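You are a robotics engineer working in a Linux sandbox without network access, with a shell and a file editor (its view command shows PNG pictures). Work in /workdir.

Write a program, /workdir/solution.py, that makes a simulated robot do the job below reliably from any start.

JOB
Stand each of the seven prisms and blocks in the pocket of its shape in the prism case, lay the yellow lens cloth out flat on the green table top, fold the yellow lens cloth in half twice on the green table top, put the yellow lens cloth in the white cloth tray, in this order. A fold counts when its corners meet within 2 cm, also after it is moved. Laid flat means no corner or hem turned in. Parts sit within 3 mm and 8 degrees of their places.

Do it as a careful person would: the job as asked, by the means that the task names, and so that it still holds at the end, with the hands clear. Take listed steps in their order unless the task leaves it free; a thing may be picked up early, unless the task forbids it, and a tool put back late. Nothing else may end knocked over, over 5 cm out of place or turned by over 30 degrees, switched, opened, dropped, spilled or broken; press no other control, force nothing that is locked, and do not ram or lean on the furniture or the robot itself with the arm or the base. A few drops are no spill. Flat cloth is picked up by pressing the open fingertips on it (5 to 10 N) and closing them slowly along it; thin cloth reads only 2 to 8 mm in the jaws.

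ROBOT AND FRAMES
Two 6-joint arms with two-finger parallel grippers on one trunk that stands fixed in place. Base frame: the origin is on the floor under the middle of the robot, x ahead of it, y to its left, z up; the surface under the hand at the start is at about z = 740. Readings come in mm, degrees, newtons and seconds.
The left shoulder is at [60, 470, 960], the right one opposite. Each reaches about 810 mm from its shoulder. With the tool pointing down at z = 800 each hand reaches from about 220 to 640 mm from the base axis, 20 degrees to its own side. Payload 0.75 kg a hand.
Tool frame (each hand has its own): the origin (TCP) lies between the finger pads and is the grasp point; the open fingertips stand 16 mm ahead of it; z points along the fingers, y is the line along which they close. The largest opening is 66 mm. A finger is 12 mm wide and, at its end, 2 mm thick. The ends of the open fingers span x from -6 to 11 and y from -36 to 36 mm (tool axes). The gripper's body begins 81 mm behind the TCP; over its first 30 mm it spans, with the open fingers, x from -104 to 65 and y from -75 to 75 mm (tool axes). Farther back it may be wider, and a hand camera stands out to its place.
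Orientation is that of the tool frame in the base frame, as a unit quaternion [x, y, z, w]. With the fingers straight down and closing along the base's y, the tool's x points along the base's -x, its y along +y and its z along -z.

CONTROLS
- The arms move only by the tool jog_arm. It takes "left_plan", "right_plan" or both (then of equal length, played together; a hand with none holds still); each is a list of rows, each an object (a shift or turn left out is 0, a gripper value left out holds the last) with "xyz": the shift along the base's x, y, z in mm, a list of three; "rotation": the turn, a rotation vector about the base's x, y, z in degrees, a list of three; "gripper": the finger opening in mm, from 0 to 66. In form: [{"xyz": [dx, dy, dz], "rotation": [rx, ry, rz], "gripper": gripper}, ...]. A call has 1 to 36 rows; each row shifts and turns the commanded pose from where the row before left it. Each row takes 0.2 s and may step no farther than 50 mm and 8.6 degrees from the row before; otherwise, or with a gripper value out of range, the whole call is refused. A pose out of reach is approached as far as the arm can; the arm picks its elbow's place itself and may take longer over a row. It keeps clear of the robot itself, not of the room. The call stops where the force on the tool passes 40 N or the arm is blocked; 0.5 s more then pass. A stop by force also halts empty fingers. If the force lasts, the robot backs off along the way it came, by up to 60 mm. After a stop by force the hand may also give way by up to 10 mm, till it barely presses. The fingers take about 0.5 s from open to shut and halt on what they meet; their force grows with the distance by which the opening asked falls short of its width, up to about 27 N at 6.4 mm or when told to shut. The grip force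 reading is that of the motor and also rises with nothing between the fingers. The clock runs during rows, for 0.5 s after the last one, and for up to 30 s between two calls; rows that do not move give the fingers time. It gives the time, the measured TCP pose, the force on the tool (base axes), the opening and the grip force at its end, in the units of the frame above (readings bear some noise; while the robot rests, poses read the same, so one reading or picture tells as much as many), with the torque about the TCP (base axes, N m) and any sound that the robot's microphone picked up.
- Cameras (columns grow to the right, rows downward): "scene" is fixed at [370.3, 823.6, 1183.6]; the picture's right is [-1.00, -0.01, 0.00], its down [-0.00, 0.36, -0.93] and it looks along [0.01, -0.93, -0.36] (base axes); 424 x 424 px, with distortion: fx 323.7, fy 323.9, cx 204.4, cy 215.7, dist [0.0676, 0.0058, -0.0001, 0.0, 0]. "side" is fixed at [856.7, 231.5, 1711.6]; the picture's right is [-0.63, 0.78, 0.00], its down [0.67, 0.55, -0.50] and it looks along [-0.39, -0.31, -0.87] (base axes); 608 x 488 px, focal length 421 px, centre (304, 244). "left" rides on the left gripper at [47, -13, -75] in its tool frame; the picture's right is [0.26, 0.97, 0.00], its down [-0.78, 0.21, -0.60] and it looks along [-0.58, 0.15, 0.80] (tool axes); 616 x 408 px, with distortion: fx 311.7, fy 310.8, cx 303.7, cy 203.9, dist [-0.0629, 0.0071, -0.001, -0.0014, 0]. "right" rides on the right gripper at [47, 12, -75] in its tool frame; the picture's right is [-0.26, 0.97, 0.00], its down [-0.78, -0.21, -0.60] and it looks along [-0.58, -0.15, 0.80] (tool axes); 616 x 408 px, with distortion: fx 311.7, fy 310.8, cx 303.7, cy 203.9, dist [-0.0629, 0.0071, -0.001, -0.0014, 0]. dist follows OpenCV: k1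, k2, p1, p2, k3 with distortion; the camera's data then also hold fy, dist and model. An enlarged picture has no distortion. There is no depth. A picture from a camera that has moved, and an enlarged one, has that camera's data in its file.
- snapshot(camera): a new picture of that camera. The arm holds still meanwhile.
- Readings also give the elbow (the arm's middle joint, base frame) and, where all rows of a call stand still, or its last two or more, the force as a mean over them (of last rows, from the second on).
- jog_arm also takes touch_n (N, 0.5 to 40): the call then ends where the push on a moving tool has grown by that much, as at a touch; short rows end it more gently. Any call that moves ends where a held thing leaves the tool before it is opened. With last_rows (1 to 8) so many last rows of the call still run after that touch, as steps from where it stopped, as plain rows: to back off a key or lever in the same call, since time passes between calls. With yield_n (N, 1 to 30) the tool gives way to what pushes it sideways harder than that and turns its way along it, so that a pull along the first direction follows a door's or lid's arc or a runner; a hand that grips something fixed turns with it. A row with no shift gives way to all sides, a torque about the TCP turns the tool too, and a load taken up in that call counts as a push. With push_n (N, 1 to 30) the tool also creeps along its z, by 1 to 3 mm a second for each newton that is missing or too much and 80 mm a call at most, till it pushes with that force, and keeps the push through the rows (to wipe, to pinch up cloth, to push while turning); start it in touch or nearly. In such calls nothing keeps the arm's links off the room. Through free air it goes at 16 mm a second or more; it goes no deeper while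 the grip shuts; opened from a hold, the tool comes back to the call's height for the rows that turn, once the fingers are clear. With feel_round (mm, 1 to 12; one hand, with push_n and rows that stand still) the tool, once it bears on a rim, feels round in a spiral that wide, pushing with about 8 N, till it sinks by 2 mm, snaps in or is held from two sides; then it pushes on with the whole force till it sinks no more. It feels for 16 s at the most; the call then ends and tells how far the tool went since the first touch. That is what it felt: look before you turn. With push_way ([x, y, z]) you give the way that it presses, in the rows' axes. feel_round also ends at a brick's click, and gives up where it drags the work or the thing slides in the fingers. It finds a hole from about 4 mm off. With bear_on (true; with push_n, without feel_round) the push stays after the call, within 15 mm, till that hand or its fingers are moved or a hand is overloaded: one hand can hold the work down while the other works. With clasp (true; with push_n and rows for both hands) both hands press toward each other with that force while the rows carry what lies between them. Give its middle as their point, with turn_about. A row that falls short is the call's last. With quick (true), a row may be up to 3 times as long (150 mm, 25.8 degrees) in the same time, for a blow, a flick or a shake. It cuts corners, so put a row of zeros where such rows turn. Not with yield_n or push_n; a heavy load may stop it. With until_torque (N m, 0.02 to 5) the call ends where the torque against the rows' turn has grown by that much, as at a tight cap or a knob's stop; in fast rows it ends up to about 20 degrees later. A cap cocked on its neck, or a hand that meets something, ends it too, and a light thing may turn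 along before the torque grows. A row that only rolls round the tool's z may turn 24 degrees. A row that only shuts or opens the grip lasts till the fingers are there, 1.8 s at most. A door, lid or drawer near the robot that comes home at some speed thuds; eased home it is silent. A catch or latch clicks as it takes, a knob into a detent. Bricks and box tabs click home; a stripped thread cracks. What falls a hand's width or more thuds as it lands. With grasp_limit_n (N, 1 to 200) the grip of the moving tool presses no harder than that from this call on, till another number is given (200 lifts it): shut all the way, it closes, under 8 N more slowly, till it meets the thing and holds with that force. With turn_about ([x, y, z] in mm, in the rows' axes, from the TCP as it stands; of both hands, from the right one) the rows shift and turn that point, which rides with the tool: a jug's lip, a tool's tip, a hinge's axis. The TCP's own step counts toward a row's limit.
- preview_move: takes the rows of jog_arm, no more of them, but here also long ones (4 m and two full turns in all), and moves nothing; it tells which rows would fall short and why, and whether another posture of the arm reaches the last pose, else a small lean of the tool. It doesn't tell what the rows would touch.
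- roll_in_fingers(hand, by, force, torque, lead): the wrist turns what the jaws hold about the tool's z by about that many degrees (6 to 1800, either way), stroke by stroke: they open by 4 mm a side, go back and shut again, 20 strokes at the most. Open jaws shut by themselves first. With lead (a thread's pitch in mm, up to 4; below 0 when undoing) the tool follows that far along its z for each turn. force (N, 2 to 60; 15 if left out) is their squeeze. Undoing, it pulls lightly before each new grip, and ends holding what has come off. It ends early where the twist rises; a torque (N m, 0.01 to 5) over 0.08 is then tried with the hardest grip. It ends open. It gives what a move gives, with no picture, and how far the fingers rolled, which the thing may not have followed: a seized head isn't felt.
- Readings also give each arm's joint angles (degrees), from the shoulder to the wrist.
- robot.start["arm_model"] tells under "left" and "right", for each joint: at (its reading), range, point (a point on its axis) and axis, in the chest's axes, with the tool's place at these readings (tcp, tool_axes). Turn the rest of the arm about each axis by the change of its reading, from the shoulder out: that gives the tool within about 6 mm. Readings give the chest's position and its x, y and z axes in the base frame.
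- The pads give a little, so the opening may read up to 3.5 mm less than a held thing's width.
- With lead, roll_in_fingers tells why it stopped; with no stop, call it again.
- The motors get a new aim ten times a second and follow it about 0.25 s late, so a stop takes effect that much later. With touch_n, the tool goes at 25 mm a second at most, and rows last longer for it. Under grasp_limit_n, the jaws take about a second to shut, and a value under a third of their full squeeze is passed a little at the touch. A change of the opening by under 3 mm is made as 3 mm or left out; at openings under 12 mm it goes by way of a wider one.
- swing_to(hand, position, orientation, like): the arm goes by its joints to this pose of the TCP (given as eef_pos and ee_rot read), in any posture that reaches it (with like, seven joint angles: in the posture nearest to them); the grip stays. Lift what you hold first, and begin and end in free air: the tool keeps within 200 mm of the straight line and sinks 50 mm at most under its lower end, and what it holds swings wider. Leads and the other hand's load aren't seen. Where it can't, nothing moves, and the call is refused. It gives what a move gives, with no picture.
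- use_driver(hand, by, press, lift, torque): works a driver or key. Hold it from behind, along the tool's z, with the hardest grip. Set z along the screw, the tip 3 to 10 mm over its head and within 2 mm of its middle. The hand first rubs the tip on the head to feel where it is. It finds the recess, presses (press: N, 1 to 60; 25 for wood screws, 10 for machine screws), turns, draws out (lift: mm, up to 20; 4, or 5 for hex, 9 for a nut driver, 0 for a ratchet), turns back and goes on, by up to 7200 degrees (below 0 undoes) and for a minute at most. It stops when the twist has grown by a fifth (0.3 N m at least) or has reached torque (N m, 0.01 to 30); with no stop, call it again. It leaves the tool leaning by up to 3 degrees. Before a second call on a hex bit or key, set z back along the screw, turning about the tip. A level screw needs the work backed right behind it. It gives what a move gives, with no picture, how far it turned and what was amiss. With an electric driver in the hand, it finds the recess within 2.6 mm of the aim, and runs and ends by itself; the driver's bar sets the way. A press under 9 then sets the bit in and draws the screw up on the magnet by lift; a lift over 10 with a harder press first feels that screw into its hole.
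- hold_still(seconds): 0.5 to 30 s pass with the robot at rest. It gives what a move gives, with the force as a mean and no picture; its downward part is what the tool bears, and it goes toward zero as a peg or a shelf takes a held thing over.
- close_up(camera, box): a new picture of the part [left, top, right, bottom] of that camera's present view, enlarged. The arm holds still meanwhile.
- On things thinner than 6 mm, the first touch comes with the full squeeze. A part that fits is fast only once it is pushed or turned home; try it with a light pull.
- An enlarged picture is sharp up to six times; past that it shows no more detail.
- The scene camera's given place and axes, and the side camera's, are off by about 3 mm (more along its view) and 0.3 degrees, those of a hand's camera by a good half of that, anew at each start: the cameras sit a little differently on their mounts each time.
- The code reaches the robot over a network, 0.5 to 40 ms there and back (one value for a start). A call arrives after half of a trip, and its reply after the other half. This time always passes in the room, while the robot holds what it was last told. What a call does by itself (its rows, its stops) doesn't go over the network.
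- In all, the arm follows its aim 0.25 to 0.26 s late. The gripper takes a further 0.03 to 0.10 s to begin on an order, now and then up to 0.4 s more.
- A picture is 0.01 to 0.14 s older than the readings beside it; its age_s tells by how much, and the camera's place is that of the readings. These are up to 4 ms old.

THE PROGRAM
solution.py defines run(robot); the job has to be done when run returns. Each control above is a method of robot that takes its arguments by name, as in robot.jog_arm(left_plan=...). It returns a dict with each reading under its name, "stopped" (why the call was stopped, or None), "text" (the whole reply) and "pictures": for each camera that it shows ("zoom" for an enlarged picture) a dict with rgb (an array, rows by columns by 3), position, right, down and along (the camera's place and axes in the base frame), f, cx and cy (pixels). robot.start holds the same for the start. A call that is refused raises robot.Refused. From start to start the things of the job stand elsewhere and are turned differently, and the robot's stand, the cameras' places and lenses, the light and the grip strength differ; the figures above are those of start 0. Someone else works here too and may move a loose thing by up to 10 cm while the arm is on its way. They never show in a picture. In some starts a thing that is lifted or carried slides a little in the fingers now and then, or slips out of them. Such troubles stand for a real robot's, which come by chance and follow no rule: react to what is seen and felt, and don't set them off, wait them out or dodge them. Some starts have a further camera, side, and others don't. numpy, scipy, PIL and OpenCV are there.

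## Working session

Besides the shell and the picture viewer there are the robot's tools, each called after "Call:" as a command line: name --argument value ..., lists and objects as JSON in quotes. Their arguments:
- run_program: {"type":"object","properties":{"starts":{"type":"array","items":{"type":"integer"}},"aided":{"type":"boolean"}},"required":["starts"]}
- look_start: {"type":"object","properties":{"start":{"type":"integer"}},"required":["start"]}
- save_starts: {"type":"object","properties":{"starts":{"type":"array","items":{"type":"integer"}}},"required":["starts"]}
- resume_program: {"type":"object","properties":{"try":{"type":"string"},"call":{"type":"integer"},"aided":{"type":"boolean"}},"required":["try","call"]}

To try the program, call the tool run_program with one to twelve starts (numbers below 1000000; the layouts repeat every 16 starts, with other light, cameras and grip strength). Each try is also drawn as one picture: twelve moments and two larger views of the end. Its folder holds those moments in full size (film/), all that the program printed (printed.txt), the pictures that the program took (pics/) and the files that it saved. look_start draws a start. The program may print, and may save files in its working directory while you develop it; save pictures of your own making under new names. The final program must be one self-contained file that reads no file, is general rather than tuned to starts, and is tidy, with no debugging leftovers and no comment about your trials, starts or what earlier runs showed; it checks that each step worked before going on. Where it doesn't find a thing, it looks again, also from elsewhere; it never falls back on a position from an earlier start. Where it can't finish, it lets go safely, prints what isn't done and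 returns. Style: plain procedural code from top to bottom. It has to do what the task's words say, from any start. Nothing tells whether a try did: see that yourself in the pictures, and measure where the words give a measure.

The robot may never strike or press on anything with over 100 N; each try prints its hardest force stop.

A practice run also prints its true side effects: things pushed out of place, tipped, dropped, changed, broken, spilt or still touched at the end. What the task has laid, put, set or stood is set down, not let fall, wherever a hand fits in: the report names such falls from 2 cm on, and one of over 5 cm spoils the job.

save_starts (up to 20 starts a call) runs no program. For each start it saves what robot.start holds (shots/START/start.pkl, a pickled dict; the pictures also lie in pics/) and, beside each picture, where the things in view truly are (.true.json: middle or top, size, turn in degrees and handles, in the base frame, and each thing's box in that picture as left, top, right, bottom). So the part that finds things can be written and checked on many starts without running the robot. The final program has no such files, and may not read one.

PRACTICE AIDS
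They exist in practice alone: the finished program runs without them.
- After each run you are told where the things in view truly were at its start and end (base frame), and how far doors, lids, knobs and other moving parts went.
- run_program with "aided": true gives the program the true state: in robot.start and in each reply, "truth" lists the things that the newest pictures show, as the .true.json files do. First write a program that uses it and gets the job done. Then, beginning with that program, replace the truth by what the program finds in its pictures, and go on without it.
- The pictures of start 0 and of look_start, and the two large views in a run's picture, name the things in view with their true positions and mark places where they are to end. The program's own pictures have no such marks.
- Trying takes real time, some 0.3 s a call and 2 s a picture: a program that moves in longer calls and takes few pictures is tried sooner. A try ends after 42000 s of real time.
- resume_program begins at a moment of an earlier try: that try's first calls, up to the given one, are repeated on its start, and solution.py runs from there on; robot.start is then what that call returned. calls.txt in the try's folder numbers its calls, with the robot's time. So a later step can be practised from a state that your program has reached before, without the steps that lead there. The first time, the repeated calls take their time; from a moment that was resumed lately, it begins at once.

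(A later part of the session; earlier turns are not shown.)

```bash
cd /workdir && cat src/80_fold.py; cat dev/hooks.py | head -120
```

```text
# ---------------------------------------------------------------- handling the cloth

TIP = np.array([0.0, 0.0, 16.0])
ACROSS = {"left": -1.0, "right": 1.0}
# A pinch has one fingertip on the cloth and ploughs a corner or hem up to it with the other. Its tries, in order:
# the opening, how far inside the cloth its middle lies, and how much lower the outer fingertip is, to stay on the table.
CLOTH_PINCHES = {"corner": [(32.0, 9.0, 1.0), (36.0, 14.0, 1.0), (32.0, 23.0, 0.0)],
                 "double": [(40.0, 13.0, 1.8), (42.0, 14.0, 2.4), (46.0, 17.0, 1.2)],
                 "spine": [(42.0, 10.0, 1.8), (46.0, 14.0, 1.4), (46.0, 18.0, 1.0)]}


def tip(hand):
    return apply(tool(hand), TIP)


def tip_pose(point, yaw, lean):
    """The pose that puts the lower part of the fingertips on a point."""
    R = pointing(yaw, lean)
    return point + UP * 6.0 * abs(R[2, 0]) + np.clip(lean / 6.0, -4.0, 4.0) * bearing(yaw) - R @ TIP, R


def effort(hand, pose):
    """Joints for a pose and how awkward they are; (None, inf) out of reach."""
    q = posture_for(hand, pose)
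    if q is None:
        return None, np.inf
    beyond = np.array([q[1] - 60.0, 48.0 - q[2], abs(q[3]), 40.0 - q[4], abs(q[5]) - 100.0]).clip(0)
    return q, beyond @ [2.0, 1.5, 0.1, 1.0, 0.3]


def arm_points(hand, q):
    """Points on a hand's body and its forearm."""
    pose, (_, elbow, wrist) = tool_at(hand, q), chain(hand, q)
    forearm = [box_corners(point, [25.0] * 3) for point in np.linspace(wrist, elbow, 6)]
    return np.concatenate([apply(pose, BODY_CORNERS), apply(pose, BODY[:, 0]), [apply(pose, TIP)], *forearm])


def apart(ways):
    """How much room both hands leave each other in these stances."""
    for hand, way in ways.items():
        if "points" not in way:
            way["points"] = arm_points(hand, way["q"])
    return min(clearance(ways[a]["pose"], ways[a]["gape"], ways[b]["points"]) for a, b in (HANDS, HANDS[::-1]))


def things():
    """Points on the tray's rim, on the case and on the prisms."""
    rim = along_outline(SQUARE * TRAY_SIDE, 6.0, 0.0)[0]
    return np.concatenate([apply(world["tray"], rim + z * UP) for z in (8.0, TRAY_HEIGHT - 3.0)] + [obstacles(None)])


def stances(hand, options, gape=0.0):
    """From (point, yaw, lean, cost), the ways in which a hand can have its fingertips there; the best first."""
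    ways, points = [], things()
    for point, yaw, lean, cost in options:
        pose = tip_pose(point, yaw, lean)
        q, awkward = effort(hand, pose)
        if q is not None:
            room = clearance(pose, gape, points[np.abs(points - pose[0]).max(axis=1) < 170.0])
            cost += awkward + 0.25 * abs(lean - 15.0) + 3.0 * max(0.0, 14.0 - room)
            if room > 4.0:
                ways.append({"cost": cost, "point": point, "yaw": yaw, "lean": lean, "gape": gape, "pose": pose, "q": q})
    return sorted(ways, key=lambda way: way["cost"])


def joint_stances(options):
    """Choices from each hand's stances that keep the hands apart; the best first."""
    choices = itertools.product(*(ways[:36] for ways in options.values()))
    for choice in sorted(choices, key=lambda ways: sum(way["cost"] for way in ways)):
        if len(choice) == 1 or apart(dict(zip(options, choice))) > 30.0:
            yield dict(zip(options, choice))


def closing_way(corner, yaw):
    """The heading from the outer finger to the inner one."""
    return corner["inward"] + wrap(yaw + 90.0 - corner["inward"], 180.0)


def pinch_point(corner, depth):
    return lifted(corner["at"], TABLE_Z) + depth * bearing(corner["inward"])


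def hover_joints(hand, way):
    """Joints that hold a hand over its stance, so that its camera has the spot in plain view; None out of reach."""
    for back, rise in ((35.0, 70.0), (15.0, 55.0), (0.0, 40.0)):
        point = way["point"] + rise * UP - (back + 0.85 * rise * np.tan(np.radians(way["lean"]))) * bearing(way["yaw"])
        q = joints_for(hand, tip_pose(point, way["yaw"], way["lean"]), way["q"], 0.5)
        if q is not None:
            return q
    return None


def pinch_stances(hand, corner, penalty=lambda yaw: 0.0):
    """Stances for pinching a corner or a spot of a hem; `penalty` weighs the hand's heading."""
    kind = "spine" if corner.get("square") else "double" if corner.get("plies") == 2 else "corner"
    spread = range(-20, 21, 10) if kind == "spine" else range(-45, 46, 15)
    (gape, depth, drop), found = CLOTH_PINCHES[kind][0], []
    options = [(pinch_point(corner, depth), yaw, lean, 0.1 * abs(off) + penalty(yaw))
               for off, side, lean in itertools.product(spread, (-90, 90), (-30, -15, 0, 15, 30, 40, 47))
               for yaw in [wrap(corner["inward"] + off + side)]]
    for way in stances(hand, options, gape)[:45]:
        way.update(kind=kind, corner=corner, hover=hover_joints(hand, way))
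        way["cost"] += effort(hand, pinch_pose(way, -6.0, drop))[1] - effort(hand, way["pose"])[1]
        found += [way] * bool(way["hover"] is not None and way["cost"] < np.inf)
    return sorted(found, key=lambda way: way["cost"])


def has_cloth(hand):
    return 0.8 < opening(hand) < 14.0


def sharpened(corner, view):
    """A corner as a close view shows it, but no farther off, as a raised one seems to be; None if it is not there."""
    cloth, green, seen = chart([view], region_of(rectangle(frame_of(corner), 110.0, 110.0)))
    outline, inward = outline_of(cloth) if cloth.any() else np.zeros((0, 2)), bearing(corner["inward"])[:2]
    outline = outline[(np.linalg.norm(outline - corner["at"], axis=1) < 28.0) & (map_at(depth_in(seen), outline) > 3.0)]
    if corner.get("square"):
        if map_at(green, [corner["at"] + 16.0 * inward])[0] or map_at(cloth, [corner["at"] - 20.0 * inward])[0]:
            return None
        off = np.median((outline - corner["at"]) @ inward) if len(outline) >= 8 else 0.0
        return dict(corner, at=corner["at"] + np.clip(off, -5.0, 5.0) * (abs(off) < 13.0) * inward)
    if len(outline) < 8:
        return corner if "plies" in corner and not map_at(green, [corner["at"] + 25.0 * inward])[0] else None
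    away = np.linalg.norm(outline - corner["at"], axis=1)
    found = outline[(outline @ inward + 0.2 * away if corner["angle"] < 140.0 else away).argmin()]
    sight = unit(corner["at"] - view["pose"][0][:2])
    return dict(corner, at=found - max(0.0, (found - corner["at"]) @ sight - 3.0) * sight)


def inspect(chosen):
    """Take the hands over their stances, and give the corners as seen from there; None if one is not found."""
    swing_all({hand: way["hover"] for hand, way in chosen.items()}, TABLE_Z + 65.0)
    corners = {hand: sharpened(way["corner"], look(hand)) for hand, way in chosen.items()}
    return None if None in corners.values() else corners


def roll_for(way, drop, gape):
    """The turn that makes the outer fingertip lower than the inner one by `drop`."""
    return np.degrees(drop / np.maximum(gape, 14.0))[..., None] * bearing(closing_way(way["corner"], way["yaw"]) - 90.0)


def pinch_pose(way, height, drop):
    """A stance's pose at a height, rolled so that the outer fingertip is the lower one."""
    position, R = tip_pose(way["point"] + height * UP, way["yaw"], way["lean"])
    rolled = to_matrix(roll_for(way, drop, way["gape"])) @ R
    return position + (R - rolled) @ TIP + way["gape"] / 2 * abs(rolled[2, 1]) * UP, rolled


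def rub(rows, force, **options):
    """Play each hand's rows while it presses down."""
    plans = {hand + "_plan": [{}, {}] + own + [{}] for hand, own in rows.items()}
    take_readings(world["robot"].jog_arm(push_n=force, push_way=[0, 0, -1], **plans, **options))


def press_and_close(chosen):
    """Press the open fingertips on the cloth's corners and close them slowly."""
    def poses(height):
        return {hand: pinch_pose(way, height, way["drop"]) for hand, way in chosen.items()}

    high = {hand: shifted(pose, -0.5 * chosen[hand]["lean"] * bearing(chosen[hand]["yaw"])) for hand, pose in poses(42.0).items()}
    move({hand: [high[hand], pose] for hand, pose in poses(13.0).items()}, 15.0, {hand: way["gape"] for hand, way in chosen.items()})
    settle(poses(8.0), 1.5, 2)
    if max(gap(tool(hand), pose)[0] for hand, pose in poses(8.0).items()) > 15.0:
        return
    move({hand: [pose] for hand, pose in poses(-2.0).items()}, 4.0)
    for hand, way in chosen.items():
        way["touch"] = lifted(tip(hand), TABLE_Z) + opening(hand) / 2 * bearing(closing_way(way["corner"], way["yaw"]))
    for _ in range(5):
        plans, rows = {}, int(max(opening(hand) for hand in chosen) / 4.0) + 1
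        for hand, way in chosen.items():
            left = opening(hand) * (opening(hand) > 6.0)
            step = left / rows / 2 * bearing(closing_way(way["corner"], way["yaw"]))
            gapes = np.linspace(left, 0.0, rows + 1)
            plans[hand + "_plan"] = [{"gripper": left}] + [
                {"gripper": float(gape), "xyz": step.tolist(), "rotation": roll.tolist()}
                for gape, roll in zip(gapes[1:], np.diff(roll_for(way, way["drop"], gapes), axis=0))] + [{}, {}]
        reply = take_readings(world["robot"].jog_arm(push_n=7.0, push_way=[0, 0, -1], **plans))
        if not reply["stopped"] and all(opening(hand) < 6.0 or reply[hand + "_gripper_force"] > 12.0 for hand in chosen):
            break
    if any(opening(hand) > 3.5 and world["readings"][hand + "_gripper_force"] < 12.0 for hand in chosen):
        log("EARLY", opening("left"), opening("right"))
        set_grips({hand: 0.0 for hand in chosen}, 3)


def release(hands, gape=24.0):
    """Open the fingers a little and lift them off the cloth."""
    set_grips({hand: gape for hand in hands}, 3)
    move({hand: [shifted(tool(hand), 25.0 * UP - 25.0 * tool(hand)[1][:, 2])] for hand in hands}, 10.0)


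def pinch(chosen, first=0):
    """Pinch up the cloth at these stances, in another way where a hand misses. Tells whether all hands have got it."""
    empty = dict(chosen)
    for attempt in range(3):
        corners = inspect(empty)
        if corners is None:
            break
        for hand, way in empty.items():
            gape, depth, drop = CLOTH_PINCHES[way["kind"]][(first + attempt) % 3]
            way.update(corner=corners[hand], point=pinch_point(corners[hand], depth), gape=gape, depth=depth, drop=drop)
            world[hand]["stance"] = way
        press_and_close(empty)
        empty = {hand: way for hand, way in empty.items() if not has_cloth(hand) or opening(hand) < 1.25}
        if not empty:
            return True
        release(empty)
    if len(empty) < len(chosen):
        release([hand for hand in chosen if hand not in empty])
    return False


def plan_way(ways, yaws, start):
    """Poses that lead the fingertips through points, near the headings wished for, with the hands leaning as their
    reach needs. Gives them and the last stances, or None."""
    poses, last = {hand: [] for hand in ways}, start
    for k in range(len(next(iter(ways.values())))):
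        choices = {}
        for hand, way in ways.items():
            yaw, lean, most = last[hand]["yaw"], last[hand]["lean"], min(47.0 + 0.4 * (way[k][2] - TABLE_Z), 85.0)
            choices[hand] = stances(hand, [
                (way[k], yaw + spin, min(lean + tilt, most), 0.15 * (abs(spin) + abs(tilt)) + 0.4 * abs(wrap(yaw + spin - yaws[hand][k])))
                for spin in (-80, -50, -30, -15, -5, 0, 5, 15, 30, 50, 80) for tilt in (-40, -25, -10, 0, 10, 25, 40)
                if -36.0 < lean + tilt <= most + 10.0])
        last = next(joint_stances(choices), None)
        if last is None:
            return None
        for hand, way in last.items():
            poses[hand].append(way["pose"])
    return poses, last


def lead(ways, yaws, speed=25.0):
    """Lead the fingertips through points. Tells whether they got through, still holding the cloth."""
    plan = plan_way(ways, yaws, {hand: world[hand]["stance"] for hand in ways})
    if plan is None or not all(has_cloth(hand) for hand in ways):
        return False
    for hand in ways:
        world[hand]["stance"] = plan[1][hand]
    return move(plan[0], speed) and all(has_cloth(hand) for hand in ways)


def bar():
    """Middle, heading from right to left, and length of the line between the fingertips of both hands."""
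    line = tip("left") - tip("right")
    return (tip("left") + tip("right")) / 2, heading(line), np.linalg.norm(line)


def lead_bar(steps, speed=25.0):
    """Lead the line between the fingertips through steps like those of bar(); the hands turn with it."""
    ways = {hand: [middle + side * length * bearing(angle) for middle, angle, length in steps]
            for hand, side in zip(HANDS, (0.5, -0.5))}
    return lead(ways, {hand: [angle + world[hand]["to bar"] for _, angle, _ in steps] for hand in HANDS}, speed)


def stretch(middle, angle, length, most):
    """Draw the hands apart till the cloth holds them back. Gives the length at which it is just taut."""
    while length < most and lead_bar([(middle, angle, length + 9.0)], 10.0):
        length += 9.0
        taut = bar()[2]
        if taut < length - 6.0:
            lead_bar([(middle, angle, 2 * taut - length - 6.0)], 10.0)
            return taut - 6.0
    return length


def draping(end, out, hang, room=np.inf):
    """The fingertips' way down that trails a hanging cloth onto the table, to lie from `end` along `out`.

    It begins no farther from `end` than `room` times the hanging length.
    """
    steps = [(1.34, 1.2), (1.22, 1.03), (0.97, 0.88), (0.6, 0.55), (0.25, 0.2), (0.08, 0.04), (0.0, 0.0)]
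    return [np.maximum(end + hang * min(x, room) * out + (hang * z + 7.0) * UP, [205.0, -np.inf, 0.0]) for x, z in steps]


def lay_down(end, out, across):
    """Lift the cloth by both hands, draw it taut and trail it onto the table. Tells whether it went well."""
    middle, angle, length = bar()
    for hand in HANDS:
        world[hand]["to bar"] = world[hand]["stance"]["yaw"] - angle
    top = draping(end, out, 280.0, 0.7)[0]
    rise = [(lifted(middle + t * (top - middle), TABLE_Z + z * (top[2] - TABLE_Z)), angle + t * wrap(across - angle),
             length - 6.0) for t, z in ((0.0, 0.15), (0.05, 0.4), (0.2, 0.7), (0.45, 0.9), (0.7, 1.0), (1.0, 1.0))]
    if not lead_bar(rise):
        return False
    length = stretch(top, across, length - 6.0, 340.0)
    return any(lead_bar([(point, across, length) for point in draping(end, out, 280.0, room)])
               for room in (1.34, 1.24, 1.14, 1.04, 0.9, 0.7))


def trail(hand, way, yaw):
    """Lift the cloth by one hand till it hangs free, and trail it down this way. Tells whether it went well."""
    first = tip(hand)
    rise = [lifted(first + t * (way[0] - first), max(first[2], TABLE_Z + z * (way[0][2] - TABLE_Z)))
            for t, z in ((0.0, 0.13), (0.0, 0.4), (0.1, 0.65), (0.3, 0.9), (0.7, 1.0))]
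    return lead({hand: rise + way}, {hand: [yaw] * len(rise + way)})


def trail_across(hand, place):
    """Trail the cloth along a free strip of the table that both hands reach. Gives its direction, or None."""
    blocked, lanes, shoulder = cKDTree(things()[things()[:, 0] > 200.0, :2]), [], world[hand]["shoulder"]
    for angle, x, y in itertools.product(range(0, 360, 15), (-30, 0, 30, 60), range(-90, 91, 30)):
        out = bearing(angle)
        lane = place[0] + [x, y, 0.0] + np.outer(np.linspace(-190.0, 190.0, 17), out)
        cost = (130.0 - blocked.query(lane[:, :2])[0].min()).clip(0) + 4.0 * (265.0 - lane[:, 0].min()).clip(0)
        reach = np.linalg.norm([(lane[0] - shoulder)[:2], (draping(lane[0], out, 360.0)[0] - shoulder)[:2]], axis=1)
        cost += 1.5 * (reach - [680.0, 720.0]).clip(0).sum() + 0.3 * abs(lane[8, 1]) + 0.3 * abs(abs(out[1]) * 100.0 - 70.0)
        lanes.append((cost, lane[0], out))
    lanes.sort(key=lambda lane: lane[0])
    for (_, end, out), room in itertools.product(lanes[:12:4] + lanes[20:200:30], (1.34, 1.15, 0.95)):
        if has_cloth(hand) and trail(hand, draping(end, out, 360.0, room), heading(end - shoulder)):
            return out
    return None


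def put_down(place):
    """Set down whatever the hands still hold, and let go of it."""
    holding = [hand for hand in HANDS if has_cloth(hand)]
    if holding and tip(holding[-1])[2] > TABLE_Z + 30.0:
        hand = max(holding, key=opening)
        other, holding = HANDS[hand == "left"], [hand]
        release([other], 66.0)
        swing(other, rest(other))
        if trail_across(hand, place) is None and has_cloth(hand):
            outward = heading(place[0] - world[hand]["shoulder"])
            low = stances(hand, [(place[0] + 20.0 * UP - back * bearing(outward), outward, lean, back)
                                 for lean in (0, 15, 30, 45) for back in (0.0, 60.0, 120.0)])
            if low:
                swing(hand, low[0]["q"], TABLE_Z + 200.0, 25.0)
    if holding:
        release(holding)


def push_tray(travel):
    """Slide the tray to the right or to the left, with the open right fingers at the middle of its side."""
    middle, way = world["tray"][0], world["tray"][1][:, 1] * np.sign(travel[1])
    first, last = (lifted(point - TRAY_SIDE / 2 * way, TABLE_Z + 8.0) for point in (middle - 28.0 * way, middle + travel - 3.0 * way))
    points = (first + 60.0 * UP, first, first + 17.0 * way, last, last - 15.0 * way + 60.0 * UP)
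    for lean, side in itertools.product((0, 15, -15, 30), (0, 180)):
        poses = [tip_pose(point, heading(way) + side, lean) for point in points]
        joints = [posture_for("right", pose) for pose in poses]
        if all(q is not None for q in joints) and np.ptp(joints, axis=0).max() < 75.0:
            return swing("right", joints[0], grip=60.0) and all(move({"right": [pose]}, 12.0) for pose in poses[1:])
    return False


# ================= DEV HOOKS (not in the final program)
import pickle as _pk, time as _tm, traceback as _tb
VERBOSE=False; _out=[]; VIEWS=[]; MOVES=[]; TRUTH={}
def log(*a):
    if not _out: _out.append(open('out.txt','w'))
    np.set_printoptions(precision=2,suppress=True,linewidth=200)
    _out[0].write('[%d %.0fs] '%(_Rob.n,world.get('readings',{}).get('clock',0))+' '.join(('%.2f'%x if isinstance(x,float) else str(x)) for x in a)+'\n'); _out[0].flush()
class _Rob:
    n=0
    def __init__(s,r): s.r=r; s.start=r.start; s.Refused=r.Refused; s.note(r.start)
    def note(s,o):
        for t in o.get('truth') or []: TRUTH[t['name']]=t
    def __getattr__(s,name):
        def f(**k):
            o=getattr(s.r,name)(**k); _Rob.n+=1; s.note(o)
            if o.get('stopped'): log('STOPPED',name,o['stopped'][:150])
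            if k.get('push_n') and VERBOSE: log('TEXT',o['text'][:900].replace('\n',' | '))
            for key in o:
                if 'short' in key: log('SHORT',key,str(o[key])[:150])
            return o
        return f
_look=look
def look(camera,around=None):
    v=_look(camera,around); v['n']=_Rob.n
    VIEWS.append(dict(v,rgb=cv2.imencode('.png',v['rgb'].astype(np.uint8))[1],tag=world.get('tag'),truth=dict(TRUTH)))
    return v
_follow=follow
def follow(paths,grips=None,**o):
    before={h:(world[h]['q'].copy(),world[h]['slack'].copy()) for h in paths}
    r=_follow(paths,grips,**o)
    for h in paths: MOVES.append((h,before[h],np.array(paths[h]),world[h]['q'].copy(),r,o))
    return r
def dump():
    _pk.dump(dict(views=VIEWS,moves=MOVES,world={k:v for k,v in world.items() if k not in('robot','readings')},truth=TRUTH,ckpt=CKPT),open('log.pkl','wb'))
def dev_run(robot,fn):
    try: fn(_Rob(robot))
    except Exception: log(_tb.format_exc()); print("EXC",_tb.format_exc()[-200:])
    finally: log('cpu',_tm.process_time()); dump()
CKPT={}
def checkpoint(name):
    w={k:v for k,v in world.items() if k not in('robot','surveyed','lenses')}
    w['readings']={k:v for k,v in w['readings'].items() if k not in('pictures','truth')}
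    w['lenses']={c:dict(v,rgb=v['rgb'].shape) for c,v in world['lenses'].items()}
    CKPT[name]=(_Rob.n,_pk.dumps(w)); log('CHECKPOINT',name,_Rob.n)
def restore(robot,blob):
    import base64,zlib
    n,b=_pk.loads(zlib.decompress(base64.b64decode(blob))); world.update(_pk.loads(b)); _Rob.n=n; world['robot']=robot
    for v in world['lenses'].values(): v['rgb']=np.zeros(v['rgb'],np.float32)
```

```bash
cd /workdir && cat src/40_case.py src/45_calibrate.py src/50_prisms.py
```

```text
# ---------------------------------------------------------------- the prisms' shapes and the case

def arc(radius, first, last, count):
    return np.array([bearing(a)[:2] * radius for a in np.linspace(first, last, count)])


# End faces, counter-clockwise, as they lie in the case.
OUTLINES = {
    "triangular prism": arc(23.09, 210, 450, 3),
    "half round block": arc(27, 0, 180, 13) - [0, 13.5],
    "right angle prism": np.array([[-18.0, -18], [18, -18], [-18, 18]]),
    "oblong block": np.array([[-11.0, -23], [11, -23], [11, 23], [-11, 23]]),
    "round rod lens": arc(13, 0, 345, 24),
    "splitter cube": np.array([[-12.5, -12.5], [12.5, -12.5], [12.5, 12.5], [-12.5, 12.5]]),
    "trapezoid prism": np.array([[-26.0, -10], [26, -10], [12, 10], [-12, 10]]),
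}
POCKETS = {
    "triangular prism": (-88.0, 32.0), "half round block": (-5.0, 37.5), "right angle prism": (86.0, 36.0),
    "oblong block": (-94.0, -36.0), "round rod lens": (-40.0, -34.0), "splitter cube": (17.0, -34.0),
    "trapezoid prism": (85.0, -34.0),
}
PERIODS = {"triangular prism": 120, "oblong block": 180, "splitter cube": 90, "round rod lens": 15}
PRISM_LENGTH, POCKET_PLAY, POCKET_DEPTH = 30.0, 0.9, 10.0
FOAM_Z = TABLE_Z + 17.0
FOAM = np.array([[-120.0, -70], [120, -70], [120, 70], [-120, 70]])
CASE_HALF = np.array([127.0, 77.0, 1.0])


def grown(outline, by):
    edges = unit(np.roll(outline, -1, axis=0) - outline)
    out = np.c_[edges[:, 1], -edges[:, 0]]
    before = np.roll(out, 1, axis=0)
    return outline + by * (out + before) / (1 + (out * before).sum(axis=1, keepdims=True))


def along_outline(outline, spacing, inset):
    """Points and tangents along the sides of a level outline, keeping off its corners."""
    points, tangents = [], []
    for a, b in zip(outline, np.roll(outline, -1, axis=0)):
        length = np.linalg.norm(b - a)
        for s in np.linspace(inset, length - inset, int(length / spacing)) if length > 9 else [length / 2]:
            points.append(lifted(a + (b - a) * s / length, 0.0))
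            tangents.append(lifted((b - a) / length, 0.0))
    return np.array(points), np.array(tangents)


def pocket_outline(name):
    return grown(OUTLINES[name], POCKET_PLAY) + POCKETS[name]


def foam_mask(rgb):
    r, g, b = np.moveaxis(cv2.GaussianBlur(rgb, (0, 0), 1.0), -1, 0)
    return (b > 1.12 * g) & (b > 1.12 * r) & (b > 24) & (r > 0.36 * b)


def red_mask(rgb):
    r, g, b = np.moveaxis(cv2.GaussianBlur(rgb, (0, 0), 1.0), -1, 0)
    return (r > 1.45 * g) & (r > 1.4 * b) & (r > 35) & (g < 1.5 * b)


def find_case(view):
    """A rough pose of the case in a picture, by matching its pattern on the foam's plane; None if absent."""
    step, half = 3.0, 50
    foam, red = foam_mask(view["rgb"]), red_mask(view["rgb"])
    if foam.sum() < 300:
        return None
    grid = grid_on((100, -700), (1100, 1100), step, FOAM_Z)
    pixels = project(view, grid)
    bright = sample(view["rgb"].mean(axis=2), pixels) > 70
    foam, red = sample(foam, pixels), sample(red, pixels)
    evidence = (foam - red - 0.5 * bright * (1 - foam) * (1 - red)).astype(np.float32)
    density = cv2.blur(foam, (31, 31)) * np.sqrt(cv2.blur(red, (61, 61)).clip(1e-4))
    row, column = np.clip(np.unravel_index(density.argmax(), density.shape), 95, np.array(density.shape) - 96)
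    window, best = evidence[row - 95:row + 96, column - 95:column + 96], (0.0, None)
    for yaw in range(0, 360, 4):
        pattern = np.zeros((2 * half + 1, 2 * half + 1), np.float32)
        for outline, value in [(grown(FOAM, 18), -1), (FOAM, 1)] + [(pocket_outline(n), -3) for n in POCKETS]:
            corners = (outline @ turn(2, yaw)[:2, :2].T / step + half) * 16
            cv2.fillPoly(pattern, [corners.round().astype(np.int32)], value, shift=4)
        _, score, _, (x, y) = cv2.minMaxLoc(cv2.matchTemplate(window, pattern, cv2.TM_CCORR))
        if score > best[0]:
            best = (score, (grid[row - 95 + y + half, column - 95 + x + half], turn(2, yaw)))
    return best[1] if best[0] > 1000 else None


def track_case(view, pose, reach, hidden, spread=(7.0,) * 6, pivot=(0.0, 0.0)):
    """Fit the case to the foam's edges, searching up to `reach` mm from `pose`; `spread` tells how far off that
    pose may be at the point `pivot`. Gives the pose, its information and the length of edge that agrees; or None."""
    outlines = [pocket_outline(name) for name in POCKETS] + [grown(FOAM, -0.2)[::-1]]
    points, tangents = (np.concatenate(part) for part in zip(*[along_outline(o, 2.0, 2.0) for o in outlines]))
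    points, guess = points - lifted(pivot, 0.0), (apply(pose, lifted(pivot, 0.0)), pose[1])
    blueness = cv2.GaussianBlur(view["rgb"] @ np.float32([-0.36, -0.1, 1.0]), (0, 0), 0.7)
    foam, hidden, pose = foam_mask(view["rgb"]).astype(np.float32), hidden.astype(np.float32), guess
    span = max(reach * view["focal"] / np.linalg.norm(pose[0] - view["pose"][0]), 3.0)
    for span in np.r_[np.geomspace(span, 3.0, 1 + int(np.log2(span / 3.0) * 1.5)), 2.5]:
        spots = apply(pose, points)
        pixels, normals = edge_normals(view, spots, tangents @ pose[1].T)
        offsets = np.arange(-span, span + 0.01, 0.5)
        line = pixels[:, None] + offsets[:, None] * normals[:, None]
        ahead = normals[:, None]
        outer, inner = sample(blueness, line + ahead), sample(blueness, line - ahead)
        usable = (sample(foam, line + 3 * ahead) > 0.5) & inside(view, line, 3.0) & (sample(hidden, line) < 0.01)
        misses, height = strongest_step((outer - inner) / (sample(blueness, line + 3 * ahead) + 10.0) * usable, offsets)
        seen = height > 0.15
        if seen.sum() < 12:
            return None
        slopes = edge_slopes(view, spots[seen], normals[seen], pose[0])
        back = np.r_[guess[0] - pose[0], to_rotvec(guess[1] @ pose[1].T)]
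        step, information = robust_step(slopes, misses[seen] - slopes @ back, max(span / 5.0, 0.7),
                                        np.diag(np.array(spread) ** -2.0), -back)
        pose = nudged(pose, back + step)
    agree = (np.abs(misses[seen] - slopes @ (back + step)) < 0.9).sum()
    return ((apply(pose, -lifted(pivot, 0.0)), pose[1]), information, 2.0 * agree) if agree > 0.6 * seen.sum() else None


# ---------------------------------------------------------------- calibration

def note_sighting(view, fit):
    """Keep the case's pose relative to a hand's camera, with how well it is known."""
    pose, information, _ = fit
    arm = np.cross(np.eye(3), pose[0] - view["pose"][0]).T * np.radians(1.0)
    lever = np.block([[np.eye(3), arm], [np.zeros((3, 3)), np.eye(3)]])
    spread = np.linalg.inv(information) * 1.0 + lever @ np.diag([0.4 ** 2] * 3 + [0.08 ** 2] * 3) @ lever.T
    world["sightings"].append({
        "hand": view["camera"], "q": view["q"], "load": gravity_load(view["camera"], view["q"]),
        "case": compose(inverse(view["pose"]), pose), "stay": world["stay"],
        "weight": np.linalg.inv(np.linalg.cholesky(spread))})


def calibrate(hands):
    """Fit the arms' calibrations so that all sightings show the case level on the table, in one place
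    for each of its stays."""
    sightings = [s for s in world["sightings"] if s["hand"] in hands]
    stays, size = sorted({s["stay"] for s in sightings}), len(CALIBRATION_SPREAD)

    def seen_at(s, calibration):
        hand = s["hand"]
        camera = compose(tool_at(hand, s["q"], calibration, s["load"]), camera_mount(hand, calibration))
        return compose(camera, s["case"])

    def misfit(s, calibration, place):
        position, R = seen_at(s, calibration)
        twist = R @ turn(2, -place[2])
        angles = np.degrees((twist - twist.T)[[2, 0, 1], [1, 2, 0]] / 2)
        return s["weight"] @ np.r_[position - lifted(place, FOAM_Z), angles]

    firsts = [seen_at(s, world[s["hand"]]["calibration"])
              for s in (next(s for s in sightings if s["stay"] == stay) for stay in stays)]
    x = np.concatenate([world[hand]["calibration"] for hand in hands]
                       + [[p[0], p[1], heading(R[:, 0])] for p, R in firsts])
    prior = np.r_[np.tile(CALIBRATION_SPREAD ** -2.0, len(hands)), np.zeros(3 * len(stays))]
    for _ in range(4):
        information, pull = np.diag(prior + 1e-6), -prior * x
        for s in sightings:
            own = np.r_[hands.index(s["hand"]) * size + np.arange(size),
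                        len(hands) * size + 3 * stays.index(s["stay"]) + np.arange(3)]
            r = misfit(s, x[own[:size]], x[own[size:]])
            slopes = np.array([misfit(s, y[:size], y[size:]) - r for y in x[own] + 0.01 * np.eye(size + 3)]).T / 0.01
            s["misfit"] = np.linalg.norm(r)
            trust = min(1.0, 5.0 / s["misfit"])
            information[np.ix_(own, own)] += trust * slopes.T @ slopes
            pull[own] -= trust * slopes.T @ r
        step = np.linalg.solve(information, pull)
        x = x + step
        if np.abs(step).max() < 0.3:
            break
    for i, hand in enumerate(hands):
        world[hand]["calibration"] = x[i * size:(i + 1) * size]
    world["case"] = (lifted(x[-3:], FOAM_Z), turn(2, x[-1]))


def sight_line(outward, tilt):
    """A direction that looks down, tilted toward a heading."""
    return bearing(outward) * np.sin(np.radians(tilt)) - UP * np.cos(np.radians(tilt))


def level(pose):
    return lifted(pose[0], FOAM_Z), turn(2, heading(pose[1][:, 0]))


def hidden_mask(view, prisms=()):
    """What the fingers, the seated prisms and some other (name, pose) prisms cover in a picture."""
    hidden = finger_mask(view).astype(np.uint8)
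    for name, pose in [(name, seat(name)) for name in world["seated"]] + list(prisms):
        pixels = project(view, apply(pose, corners_of(name) * 1.04)).clip(-2e4, 2e4)
        cv2.fillConvexPoly(hidden, cv2.convexHull(pixels.astype(np.int32)), 1)
    return hidden


def sight_case(view, anew=False):
    """Fit the case in a picture, near where it was last seen or else anywhere. None if that fails."""
    fit = None if anew else track_case(view, world["case"], 10.0, hidden_mask(view))
    if fit is None or fit[2] < 300.0:
        rough = find_case(view)
        fit = rough and track_case(view, rough, 12.0, finger_mask(view))
    return fit if fit and fit[2] > 200.0 else None


def locate_case():
    """Find the case with the fixed cameras or, failing that, with the left hand's. Tells whether it was found."""
    for camera in [c for c in ("side", "scene") if c in world["lenses"]]:
        rough = find_case(look(camera))
        if rough:
            view = look(camera, apply(rough, box_corners([0, 0, 0], CASE_HALF + 15.0)))
            fit = track_case(view, rough, 12.0, finger_mask(view))
            world["case"] = level(fit[0] if fit else rough)
            return True
    for y in (300.0, 50.0, 550.0):
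        q = viewpoint("left", np.array([560.0, y, TABLE_Z]), 420.0, sight_line(0.0, 20.0))
        fit = q is not None and swing("left", q, grip=66.0) and sight_case(look("left"), anew=True)
        if fit:
            world["case"] = level(fit[0])
            return True
    return False


# Views of the case for calibration: distance, tilt, and heading and roll away from the arm's own heading.
CALIBRATION_VIEWS = [(300, 20, 0, 0), (260, 30, -70, -60), (330, 10, 0, -80), (260, 50, -20, -10),
                     (260, 30, 70, 60), (330, 10, 0, 80), (220, 20, 0, 0), (300, 45, 40, -40), (300, 45, -40, 50)]


def calibrate_arm(hand, hands):
    """Look at the case from many sides and fit the calibration of `hands`. Tells whether enough views agree."""
    for distance, tilt, side, roll in CALIBRATION_VIEWS:
        own = [s for s in world["sightings"] if s["hand"] == hand]
        away = world["case"][0] - world[hand]["shoulder"]
        distance += 0.8 * max(0.0, np.linalg.norm(away[:2]) - 600.0)
        q = viewpoint(hand, world["case"][0], distance, sight_line(heading(away) + side, tilt), (300, 170),
                      heading(away) + roll)
        if q is None or not swing(hand, q, grip=66.0):
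            continue
        view = look(hand, apply(world["case"], box_corners([0, 0, 0], CASE_HALF + 5.0)) if len(own) > 1 else None)
        fit = sight_case(view, anew=len(own) < 2)
        if fit:
            add_sighting(view, fit, len(own) > 1)
            calibrate(hands)
    return sum(s["hand"] == hand and s["misfit"] < 8.0 for s in world["sightings"]) >= 4


def add_sighting(view, fit, trusted=True):
    """Note a sighting, as that of a new stay if the case is clearly not where it was."""
    shift, twist = gap(level(fit[0]), world["case"])
    if trusted and (shift > 12.0 or twist > 3.0):
        world["stay"] += 1
    note_sighting(view, fit)


# ---------------------------------------------------------------- seeing the prisms

def corners_of(name):
    return np.array([lifted(xy, z * PRISM_LENGTH / 2) for z in (-1, 1) for xy in OUTLINES[name]])


def side_normals(name):
    edges = unit(np.roll(OUTLINES[name], -1, axis=0) - OUTLINES[name])
    return np.c_[edges[:, 1], -edges[:, 0], np.zeros(len(edges))]


def centroid(name):
    moments = cv2.moments(OUTLINES[name].astype(np.float32))
    return np.array([moments["m10"], moments["m01"], 0.0]) / moments["m00"]


def wire_frame(name, spacing):
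    """Points on a prism's edges, with their tangents and the normals of the two faces that meet there."""
    outline, sides, rows = OUTLINES[name], side_normals(name), []
    for k, (a, b) in enumerate(zip(outline, np.roll(outline, -1, axis=0))):
        count = max(1, round(np.linalg.norm(b - a) / spacing))
        for t, end in itertools.product((np.arange(count) + 0.5) / count, (-1, 1)):
            rows.append([lifted(a + t * (b - a), end * PRISM_LENGTH / 2), unit(lifted(b - a, 0)), sides[k], end * UP])
        count = round(PRISM_LENGTH / spacing)
        for t in (np.arange(count) + 0.5) / count - 0.5:
            rows.append([lifted(a, t * PRISM_LENGTH), UP, sides[k], sides[k - 1]])
    return np.array(rows).transpose(1, 0, 2)


def edges_in_sight(frame, eye):
    """Weights of a wire frame's points as seen from `eye` (one or many): 1 on the outline, less on a crease."""
    points, _, first, second = frame
    facing = [eye @ normal.T > (points * normal).sum(axis=1) for normal in (first, second)]
    return (facing[0] != facing[1]) + 0.6 * (facing[0] & facing[1] & ((first * second).sum(axis=1) < 0.8))


def finger_mask(view):
    mask = np.zeros(view["rgb"].shape[:2], np.uint8)
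    if view["camera"] in HANDS:
        hand = compose(view["pose"], inverse(camera_mount(view["camera"])))
        for side, k in itertools.product((-1, 1), range(3)):
            corners = np.concatenate([finger_corners(section, view["opening"], side) for section in FINGER[k:k + 2]])
            pixels = project(view, apply(hand, corners)).clip(-2e4, 2e4)
            cv2.fillConvexPoly(mask, cv2.convexHull(pixels.astype(np.int32)), 1)
        rim = int(view["focal"] / 70) * 2 + 1
        mask = cv2.dilate(mask, np.ones((rim, rim), np.uint8))
    return mask > 0


def table_and_glass(view):
    """Masks of the bare table and of what is paler than it without being as dark as the pad."""
    r, g, b = np.moveaxis(cv2.GaussianBlur(view["rgb"], (0, 0), 0.8) + 4.0, -1, 0).clip(1.0)
    green, blue = np.log(g * g / (r * b)) / 2, np.log(b / r)
    greenish = (green > 0.06) & (np.abs(blue) < 0.35) & (g > 60)
    if greenish.sum() < 500:
        return np.zeros_like(greenish), np.zeros_like(greenish)
    fade, light = 1 - green / np.median(green[greenish]), g / np.median(g[greenish])
    neutral = np.abs(blue - np.median(blue[greenish])) < 0.25
    glass = neutral & (fade > 0.2) & (fade < 1.4) & ((light > 0.55) | ((fade < 0.8) & (light > 0.3)))
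    return neutral & (fade <= 0.2) & (light > 0.3), glass


def share_seen(views, masks, points):
    """For each point: the share of the views that show it in their mask, and how many views show it at all."""
    votes, count = 0.0, 0.0
    for view, mask in zip(views, masks):
        pixels = project(view, points)
        free = ~finger_mask(view)
        votes, count = votes + sample(mask & free, pixels), count + sample(free, pixels)
    return votes / np.maximum(count, 0.5), count


def glass_spots(views, z):
    """Places at the height z where the views agree on a pale thing of a prism's size; the surest first."""
    grid = grid_on((190, -250), (850, 950), 2.0, z)
    share, count = share_seen(views, [table_and_glass(view)[1] for view in views], grid)
    labels, found = ndimage.label(ndimage.binary_opening((share > 0.62) & (count > 1.5), np.ones((4, 4))))
    blobs = [labels == k + 1 for k in range(found)]
    blobs.sort(key=lambda blob: -share[blob].mean())
    return [grid[blob].mean(axis=0) for blob in blobs if 120 < 4 * blob.sum() < 3200]


def patch_of(view, centre, scale=0.3, half=48.0):
    """The surroundings of a point at `scale` mm a pixel, with the colour gradients that edges are sought in."""
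    size = int(2 * half / scale)
    zoom = ((centre - view["pose"][0]) @ view["pose"][1][:, 2]) / scale / view["focal"]
    warp = np.c_[np.eye(2) * zoom, size / 2 - zoom * project(view, centre)]
    rgb = cv2.GaussianBlur(view["rgb"], (0, 0), max(0.9 / zoom, 0.6))
    rgb = cv2.warpAffine(rgb, warp, (size, size), flags=cv2.INTER_CUBIC, borderMode=cv2.BORDER_REPLICATE)
    patch = dict(view, rgb=rgb, focal=view["focal"] * zoom, centre=warp @ np.r_[view["centre"], 1.0], scale=scale)
    patch["clear"] = cv2.warpAffine(np.ones(view["rgb"].shape[:2], np.float32), warp, (size, size)) * ~finger_mask(patch)
    colour = rgb @ np.float32([[0.33, -1.0, -0.7], [0.34, 2.0, 0.0], [0.33, -1.0, 0.7]])
    gx, gy = cv2.Scharr(colour, -1, 1, 0), cv2.Scharr(colour, -1, 0, 1)
    floor = 3.0 * np.median((gx * gx + gy * gy).sum(axis=2)) ** 0.5 + 8.0
    patch["bias"] = np.dstack([(gx * gx - gy * gy).sum(axis=2), (2 * gx * gy).sum(axis=2)]) / floor ** 2
    return patch


def edge_strength(patch, pixels, normals):
    """How strong an edge with these normals is at rows of pixels; 1 is just clear of the noise."""
    doubled = np.c_[normals[:, 0] ** 2 - normals[:, 1] ** 2, 2 * normals[:, 0] * normals[:, 1]]
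    bias = sample(patch["bias"], pixels)
    return np.sqrt(np.maximum(3 * (bias * doubled[:, None]).sum(axis=2) - 2 * np.linalg.norm(bias, axis=2), 0))


def track_prism(patches, name, pose, reach=4.0, stiffness=(0.1, 0.1, 0.1, 0.03, 0.03, 0.03), above=-np.inf):
    """Fit a prism to the edges in some patches, searching up to `reach` mm from `pose` and tied to it with
    a `stiffness`; edges below the height `above` are hidden. Gives its pose and the share of its edges seen."""
    frame, guess = wire_frame(name, 2.0), pose
    spans = np.r_[np.geomspace(reach, 0.8, 2 + int(2.5 * np.log2(reach / 0.8))), 0.8]
    for span in spans:
        slopes, misses, found, expected = [], [], [], 1e-9
        points, tangents = apply(pose, frame[0]), frame[1] @ pose[1].T
        for patch in patches:
            weight = edges_in_sight(frame, apply(inverse(pose), patch["pose"][0]))
            pixels, normals = edge_normals(patch, points, tangents)
            weight *= sample(patch["clear"], pixels[None])[0] > 0.99
            weight *= np.linalg.norm(np.cross(tangents, unit(points - patch["pose"][0])), axis=1)
            use = (weight > 0.15) & (points[:, 2] > above)
            if not use.any():
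                continue
            offsets = np.arange(-span, span + 1e-6, span / 12) / patch["scale"]
            strength = edge_strength(patch, pixels[use, None] + offsets[:, None] * normals[use, None], normals[use])
            miss, height = nearest_peak(strength, offsets, 0.7 * span / patch["scale"])
            trust = np.clip(height, 0, 1) * weight[use]
            slopes.append(edge_slopes(patch, points[use], normals[use], pose[0]) * patch["scale"] * trust[:, None])
            misses.append(np.c_[miss * patch["scale"] * trust, miss * patch["scale"]])
            found.append(trust)
            expected += weight[use].sum()
        if not slopes:
            return pose, 0.0
        slopes, misses, found = np.concatenate(slopes), np.concatenate(misses), np.concatenate(found)
        back = np.r_[guess[0] - pose[0], to_rotvec(guess[1] @ pose[1].T)]
        step = back + robust_step(slopes, misses[:, 0] - slopes @ back, span / 3.0, np.diag(stiffness) ** 2, -back)[0]
        pose = nudged(pose, step)
    return pose, float((found * np.exp(-(misses[:, 1] / 0.6) ** 2)).sum() / expected)


def nearest_peak(strength, offsets, width):
    """For each row of edge strengths: the offset and height of the peak that is both clear and near."""
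    left, middle, right = strength[:, :-2], strength[:, 1:-1], strength[:, 2:]
    merit = np.log1p(middle) * (middle >= left) * (middle > right) * np.exp(-(offsets[1:-1] / width) ** 2 / 2)
    at = np.arange(len(strength)), merit.argmax(axis=1)
    shift = (right[at] - left[at]) / (2 * np.maximum(2 * middle[at] - left[at] - right[at], 1e-6))
    return offsets[1:-1][at[1]] + shift.clip(-1, 1) * (offsets[1] - offsets[0]), middle[at] * (merit[at] > 0)


def ways_to_rest(name):
    """Orientations that a loose prism may have: upright, leaning on a step, or lying on a side."""
    period = PERIODS.get(name, 360)
    leans = [np.eye(3)] + [to_matrix(16.0 * bearing(a)) for a in range(0, 360, 45)]
    ways = [lean @ turn(2, yaw) for lean in leans for yaw in range(0, period - 5, 10)]
    downs = {round(heading(n)) % period: n for n in side_normals(name)}.values()
    if name == "half round block":
        downs = [bearing(90), bearing(-90)]
    return np.array(ways + [turn(2, yaw) @ np.array([UP, np.cross(UP, down), -down])
                            for down in downs for yaw in range(0, 360, 10)])


def closeness_maps(patch):
    """For eight directions of an edge's normal: how close each pixel is to such an edge."""
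    bias = patch["bias"]
    strength = np.linalg.norm(bias, axis=2)
    crest = (strength > 1.0) & (strength > 0.3 * cv2.dilate(strength, np.ones((5, 5))))
    angle = np.degrees(np.arctan2(bias[..., 1], bias[..., 0])) / 2
    maps = []
    for k in range(8):
        edges = (crest & (np.abs(wrap(angle - 22.5 * k, 180.0)) < 18.0)).astype(np.uint8)
        _, labels, stats, _ = cv2.connectedComponentsWithStats(edges)
        edges &= stats[labels, cv2.CC_STAT_AREA] >= 8
        distance = cv2.distanceTransform(1 - edges, cv2.DIST_L2, 3) * patch["scale"]
        maps.append(np.where(patch["clear"] > 0.99, np.exp(-(distance.clip(0, 20) / 2.2) ** 2), 0.4))
    return np.array(maps, np.float32)


def identify(views, spot, names, floor=TABLE_Z):
    """Which of the named prisms rests near `spot`, and how. Gives (share of edges seen, name, pose)."""
    patches = [patch_of(view, spot) for view in views]
    maps = [closeness_maps(patch) for patch in patches]
    shifts = np.array(list(itertools.product(np.arange(-6, 7, 3.0), np.arange(-6, 7, 3.0), (0.5, 3.0, 5.5))))
    guesses = []
    for name in names:
        frame, ways = wire_frame(name, 6.0), ways_to_rest(name)
        origins = spot - ways @ centroid(name)
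        origins[:, 2] = floor - (ways @ corners_of(name).T)[:, 2].min(axis=1)
        points = origins[:, None] + frame[0] @ ways.transpose(0, 2, 1)
        tangents = frame[1] @ ways.transpose(0, 2, 1)
        total, weights = 0.0, 0.0
        for patch, closeness in zip(patches, maps):
            size = closeness.shape[1]
            weight = edges_in_sight(frame, np.einsum("wji,wj->wi", ways, patch["pose"][0] - origins))
            pixels = project(patch, points)
            along = project(patch, points + tangents) - pixels
            layer = np.round(np.degrees(np.arctan2(along[..., 0], -along[..., 1])) / 22.5).astype(int) % 8
            cells = (layer * size + pixels[..., 1].round().astype(int)) * size + pixels[..., 0].round().astype(int)
            moves = (project(patch, spot + shifts) - project(patch, spot)).round().astype(int) @ [1, size]
            total += np.array([(closeness.take(cells + m, mode="clip") * weight).sum(axis=1) for m in moves]).T
            weights += weight.sum(axis=1, keepdims=True)
        score = total / weights
        for _ in range(3):
            way, shift = np.unravel_index(score.argmax(), score.shape)
            guesses.append((score.max(), name, (origins[way] + shifts[shift], ways[way])))
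            score[(ways * ways[way]).sum(axis=(1, 2)) > 2.8] = 0.0
    guesses.sort(key=lambda guess: -guess[0])
    fits = [(name, *track_prism(patches, name, pose, 4.5)) for _, name, pose in guesses[:8]]
    name, pose, share = max(fits, key=lambda fit: fit[2])
    return share, name, pose
```

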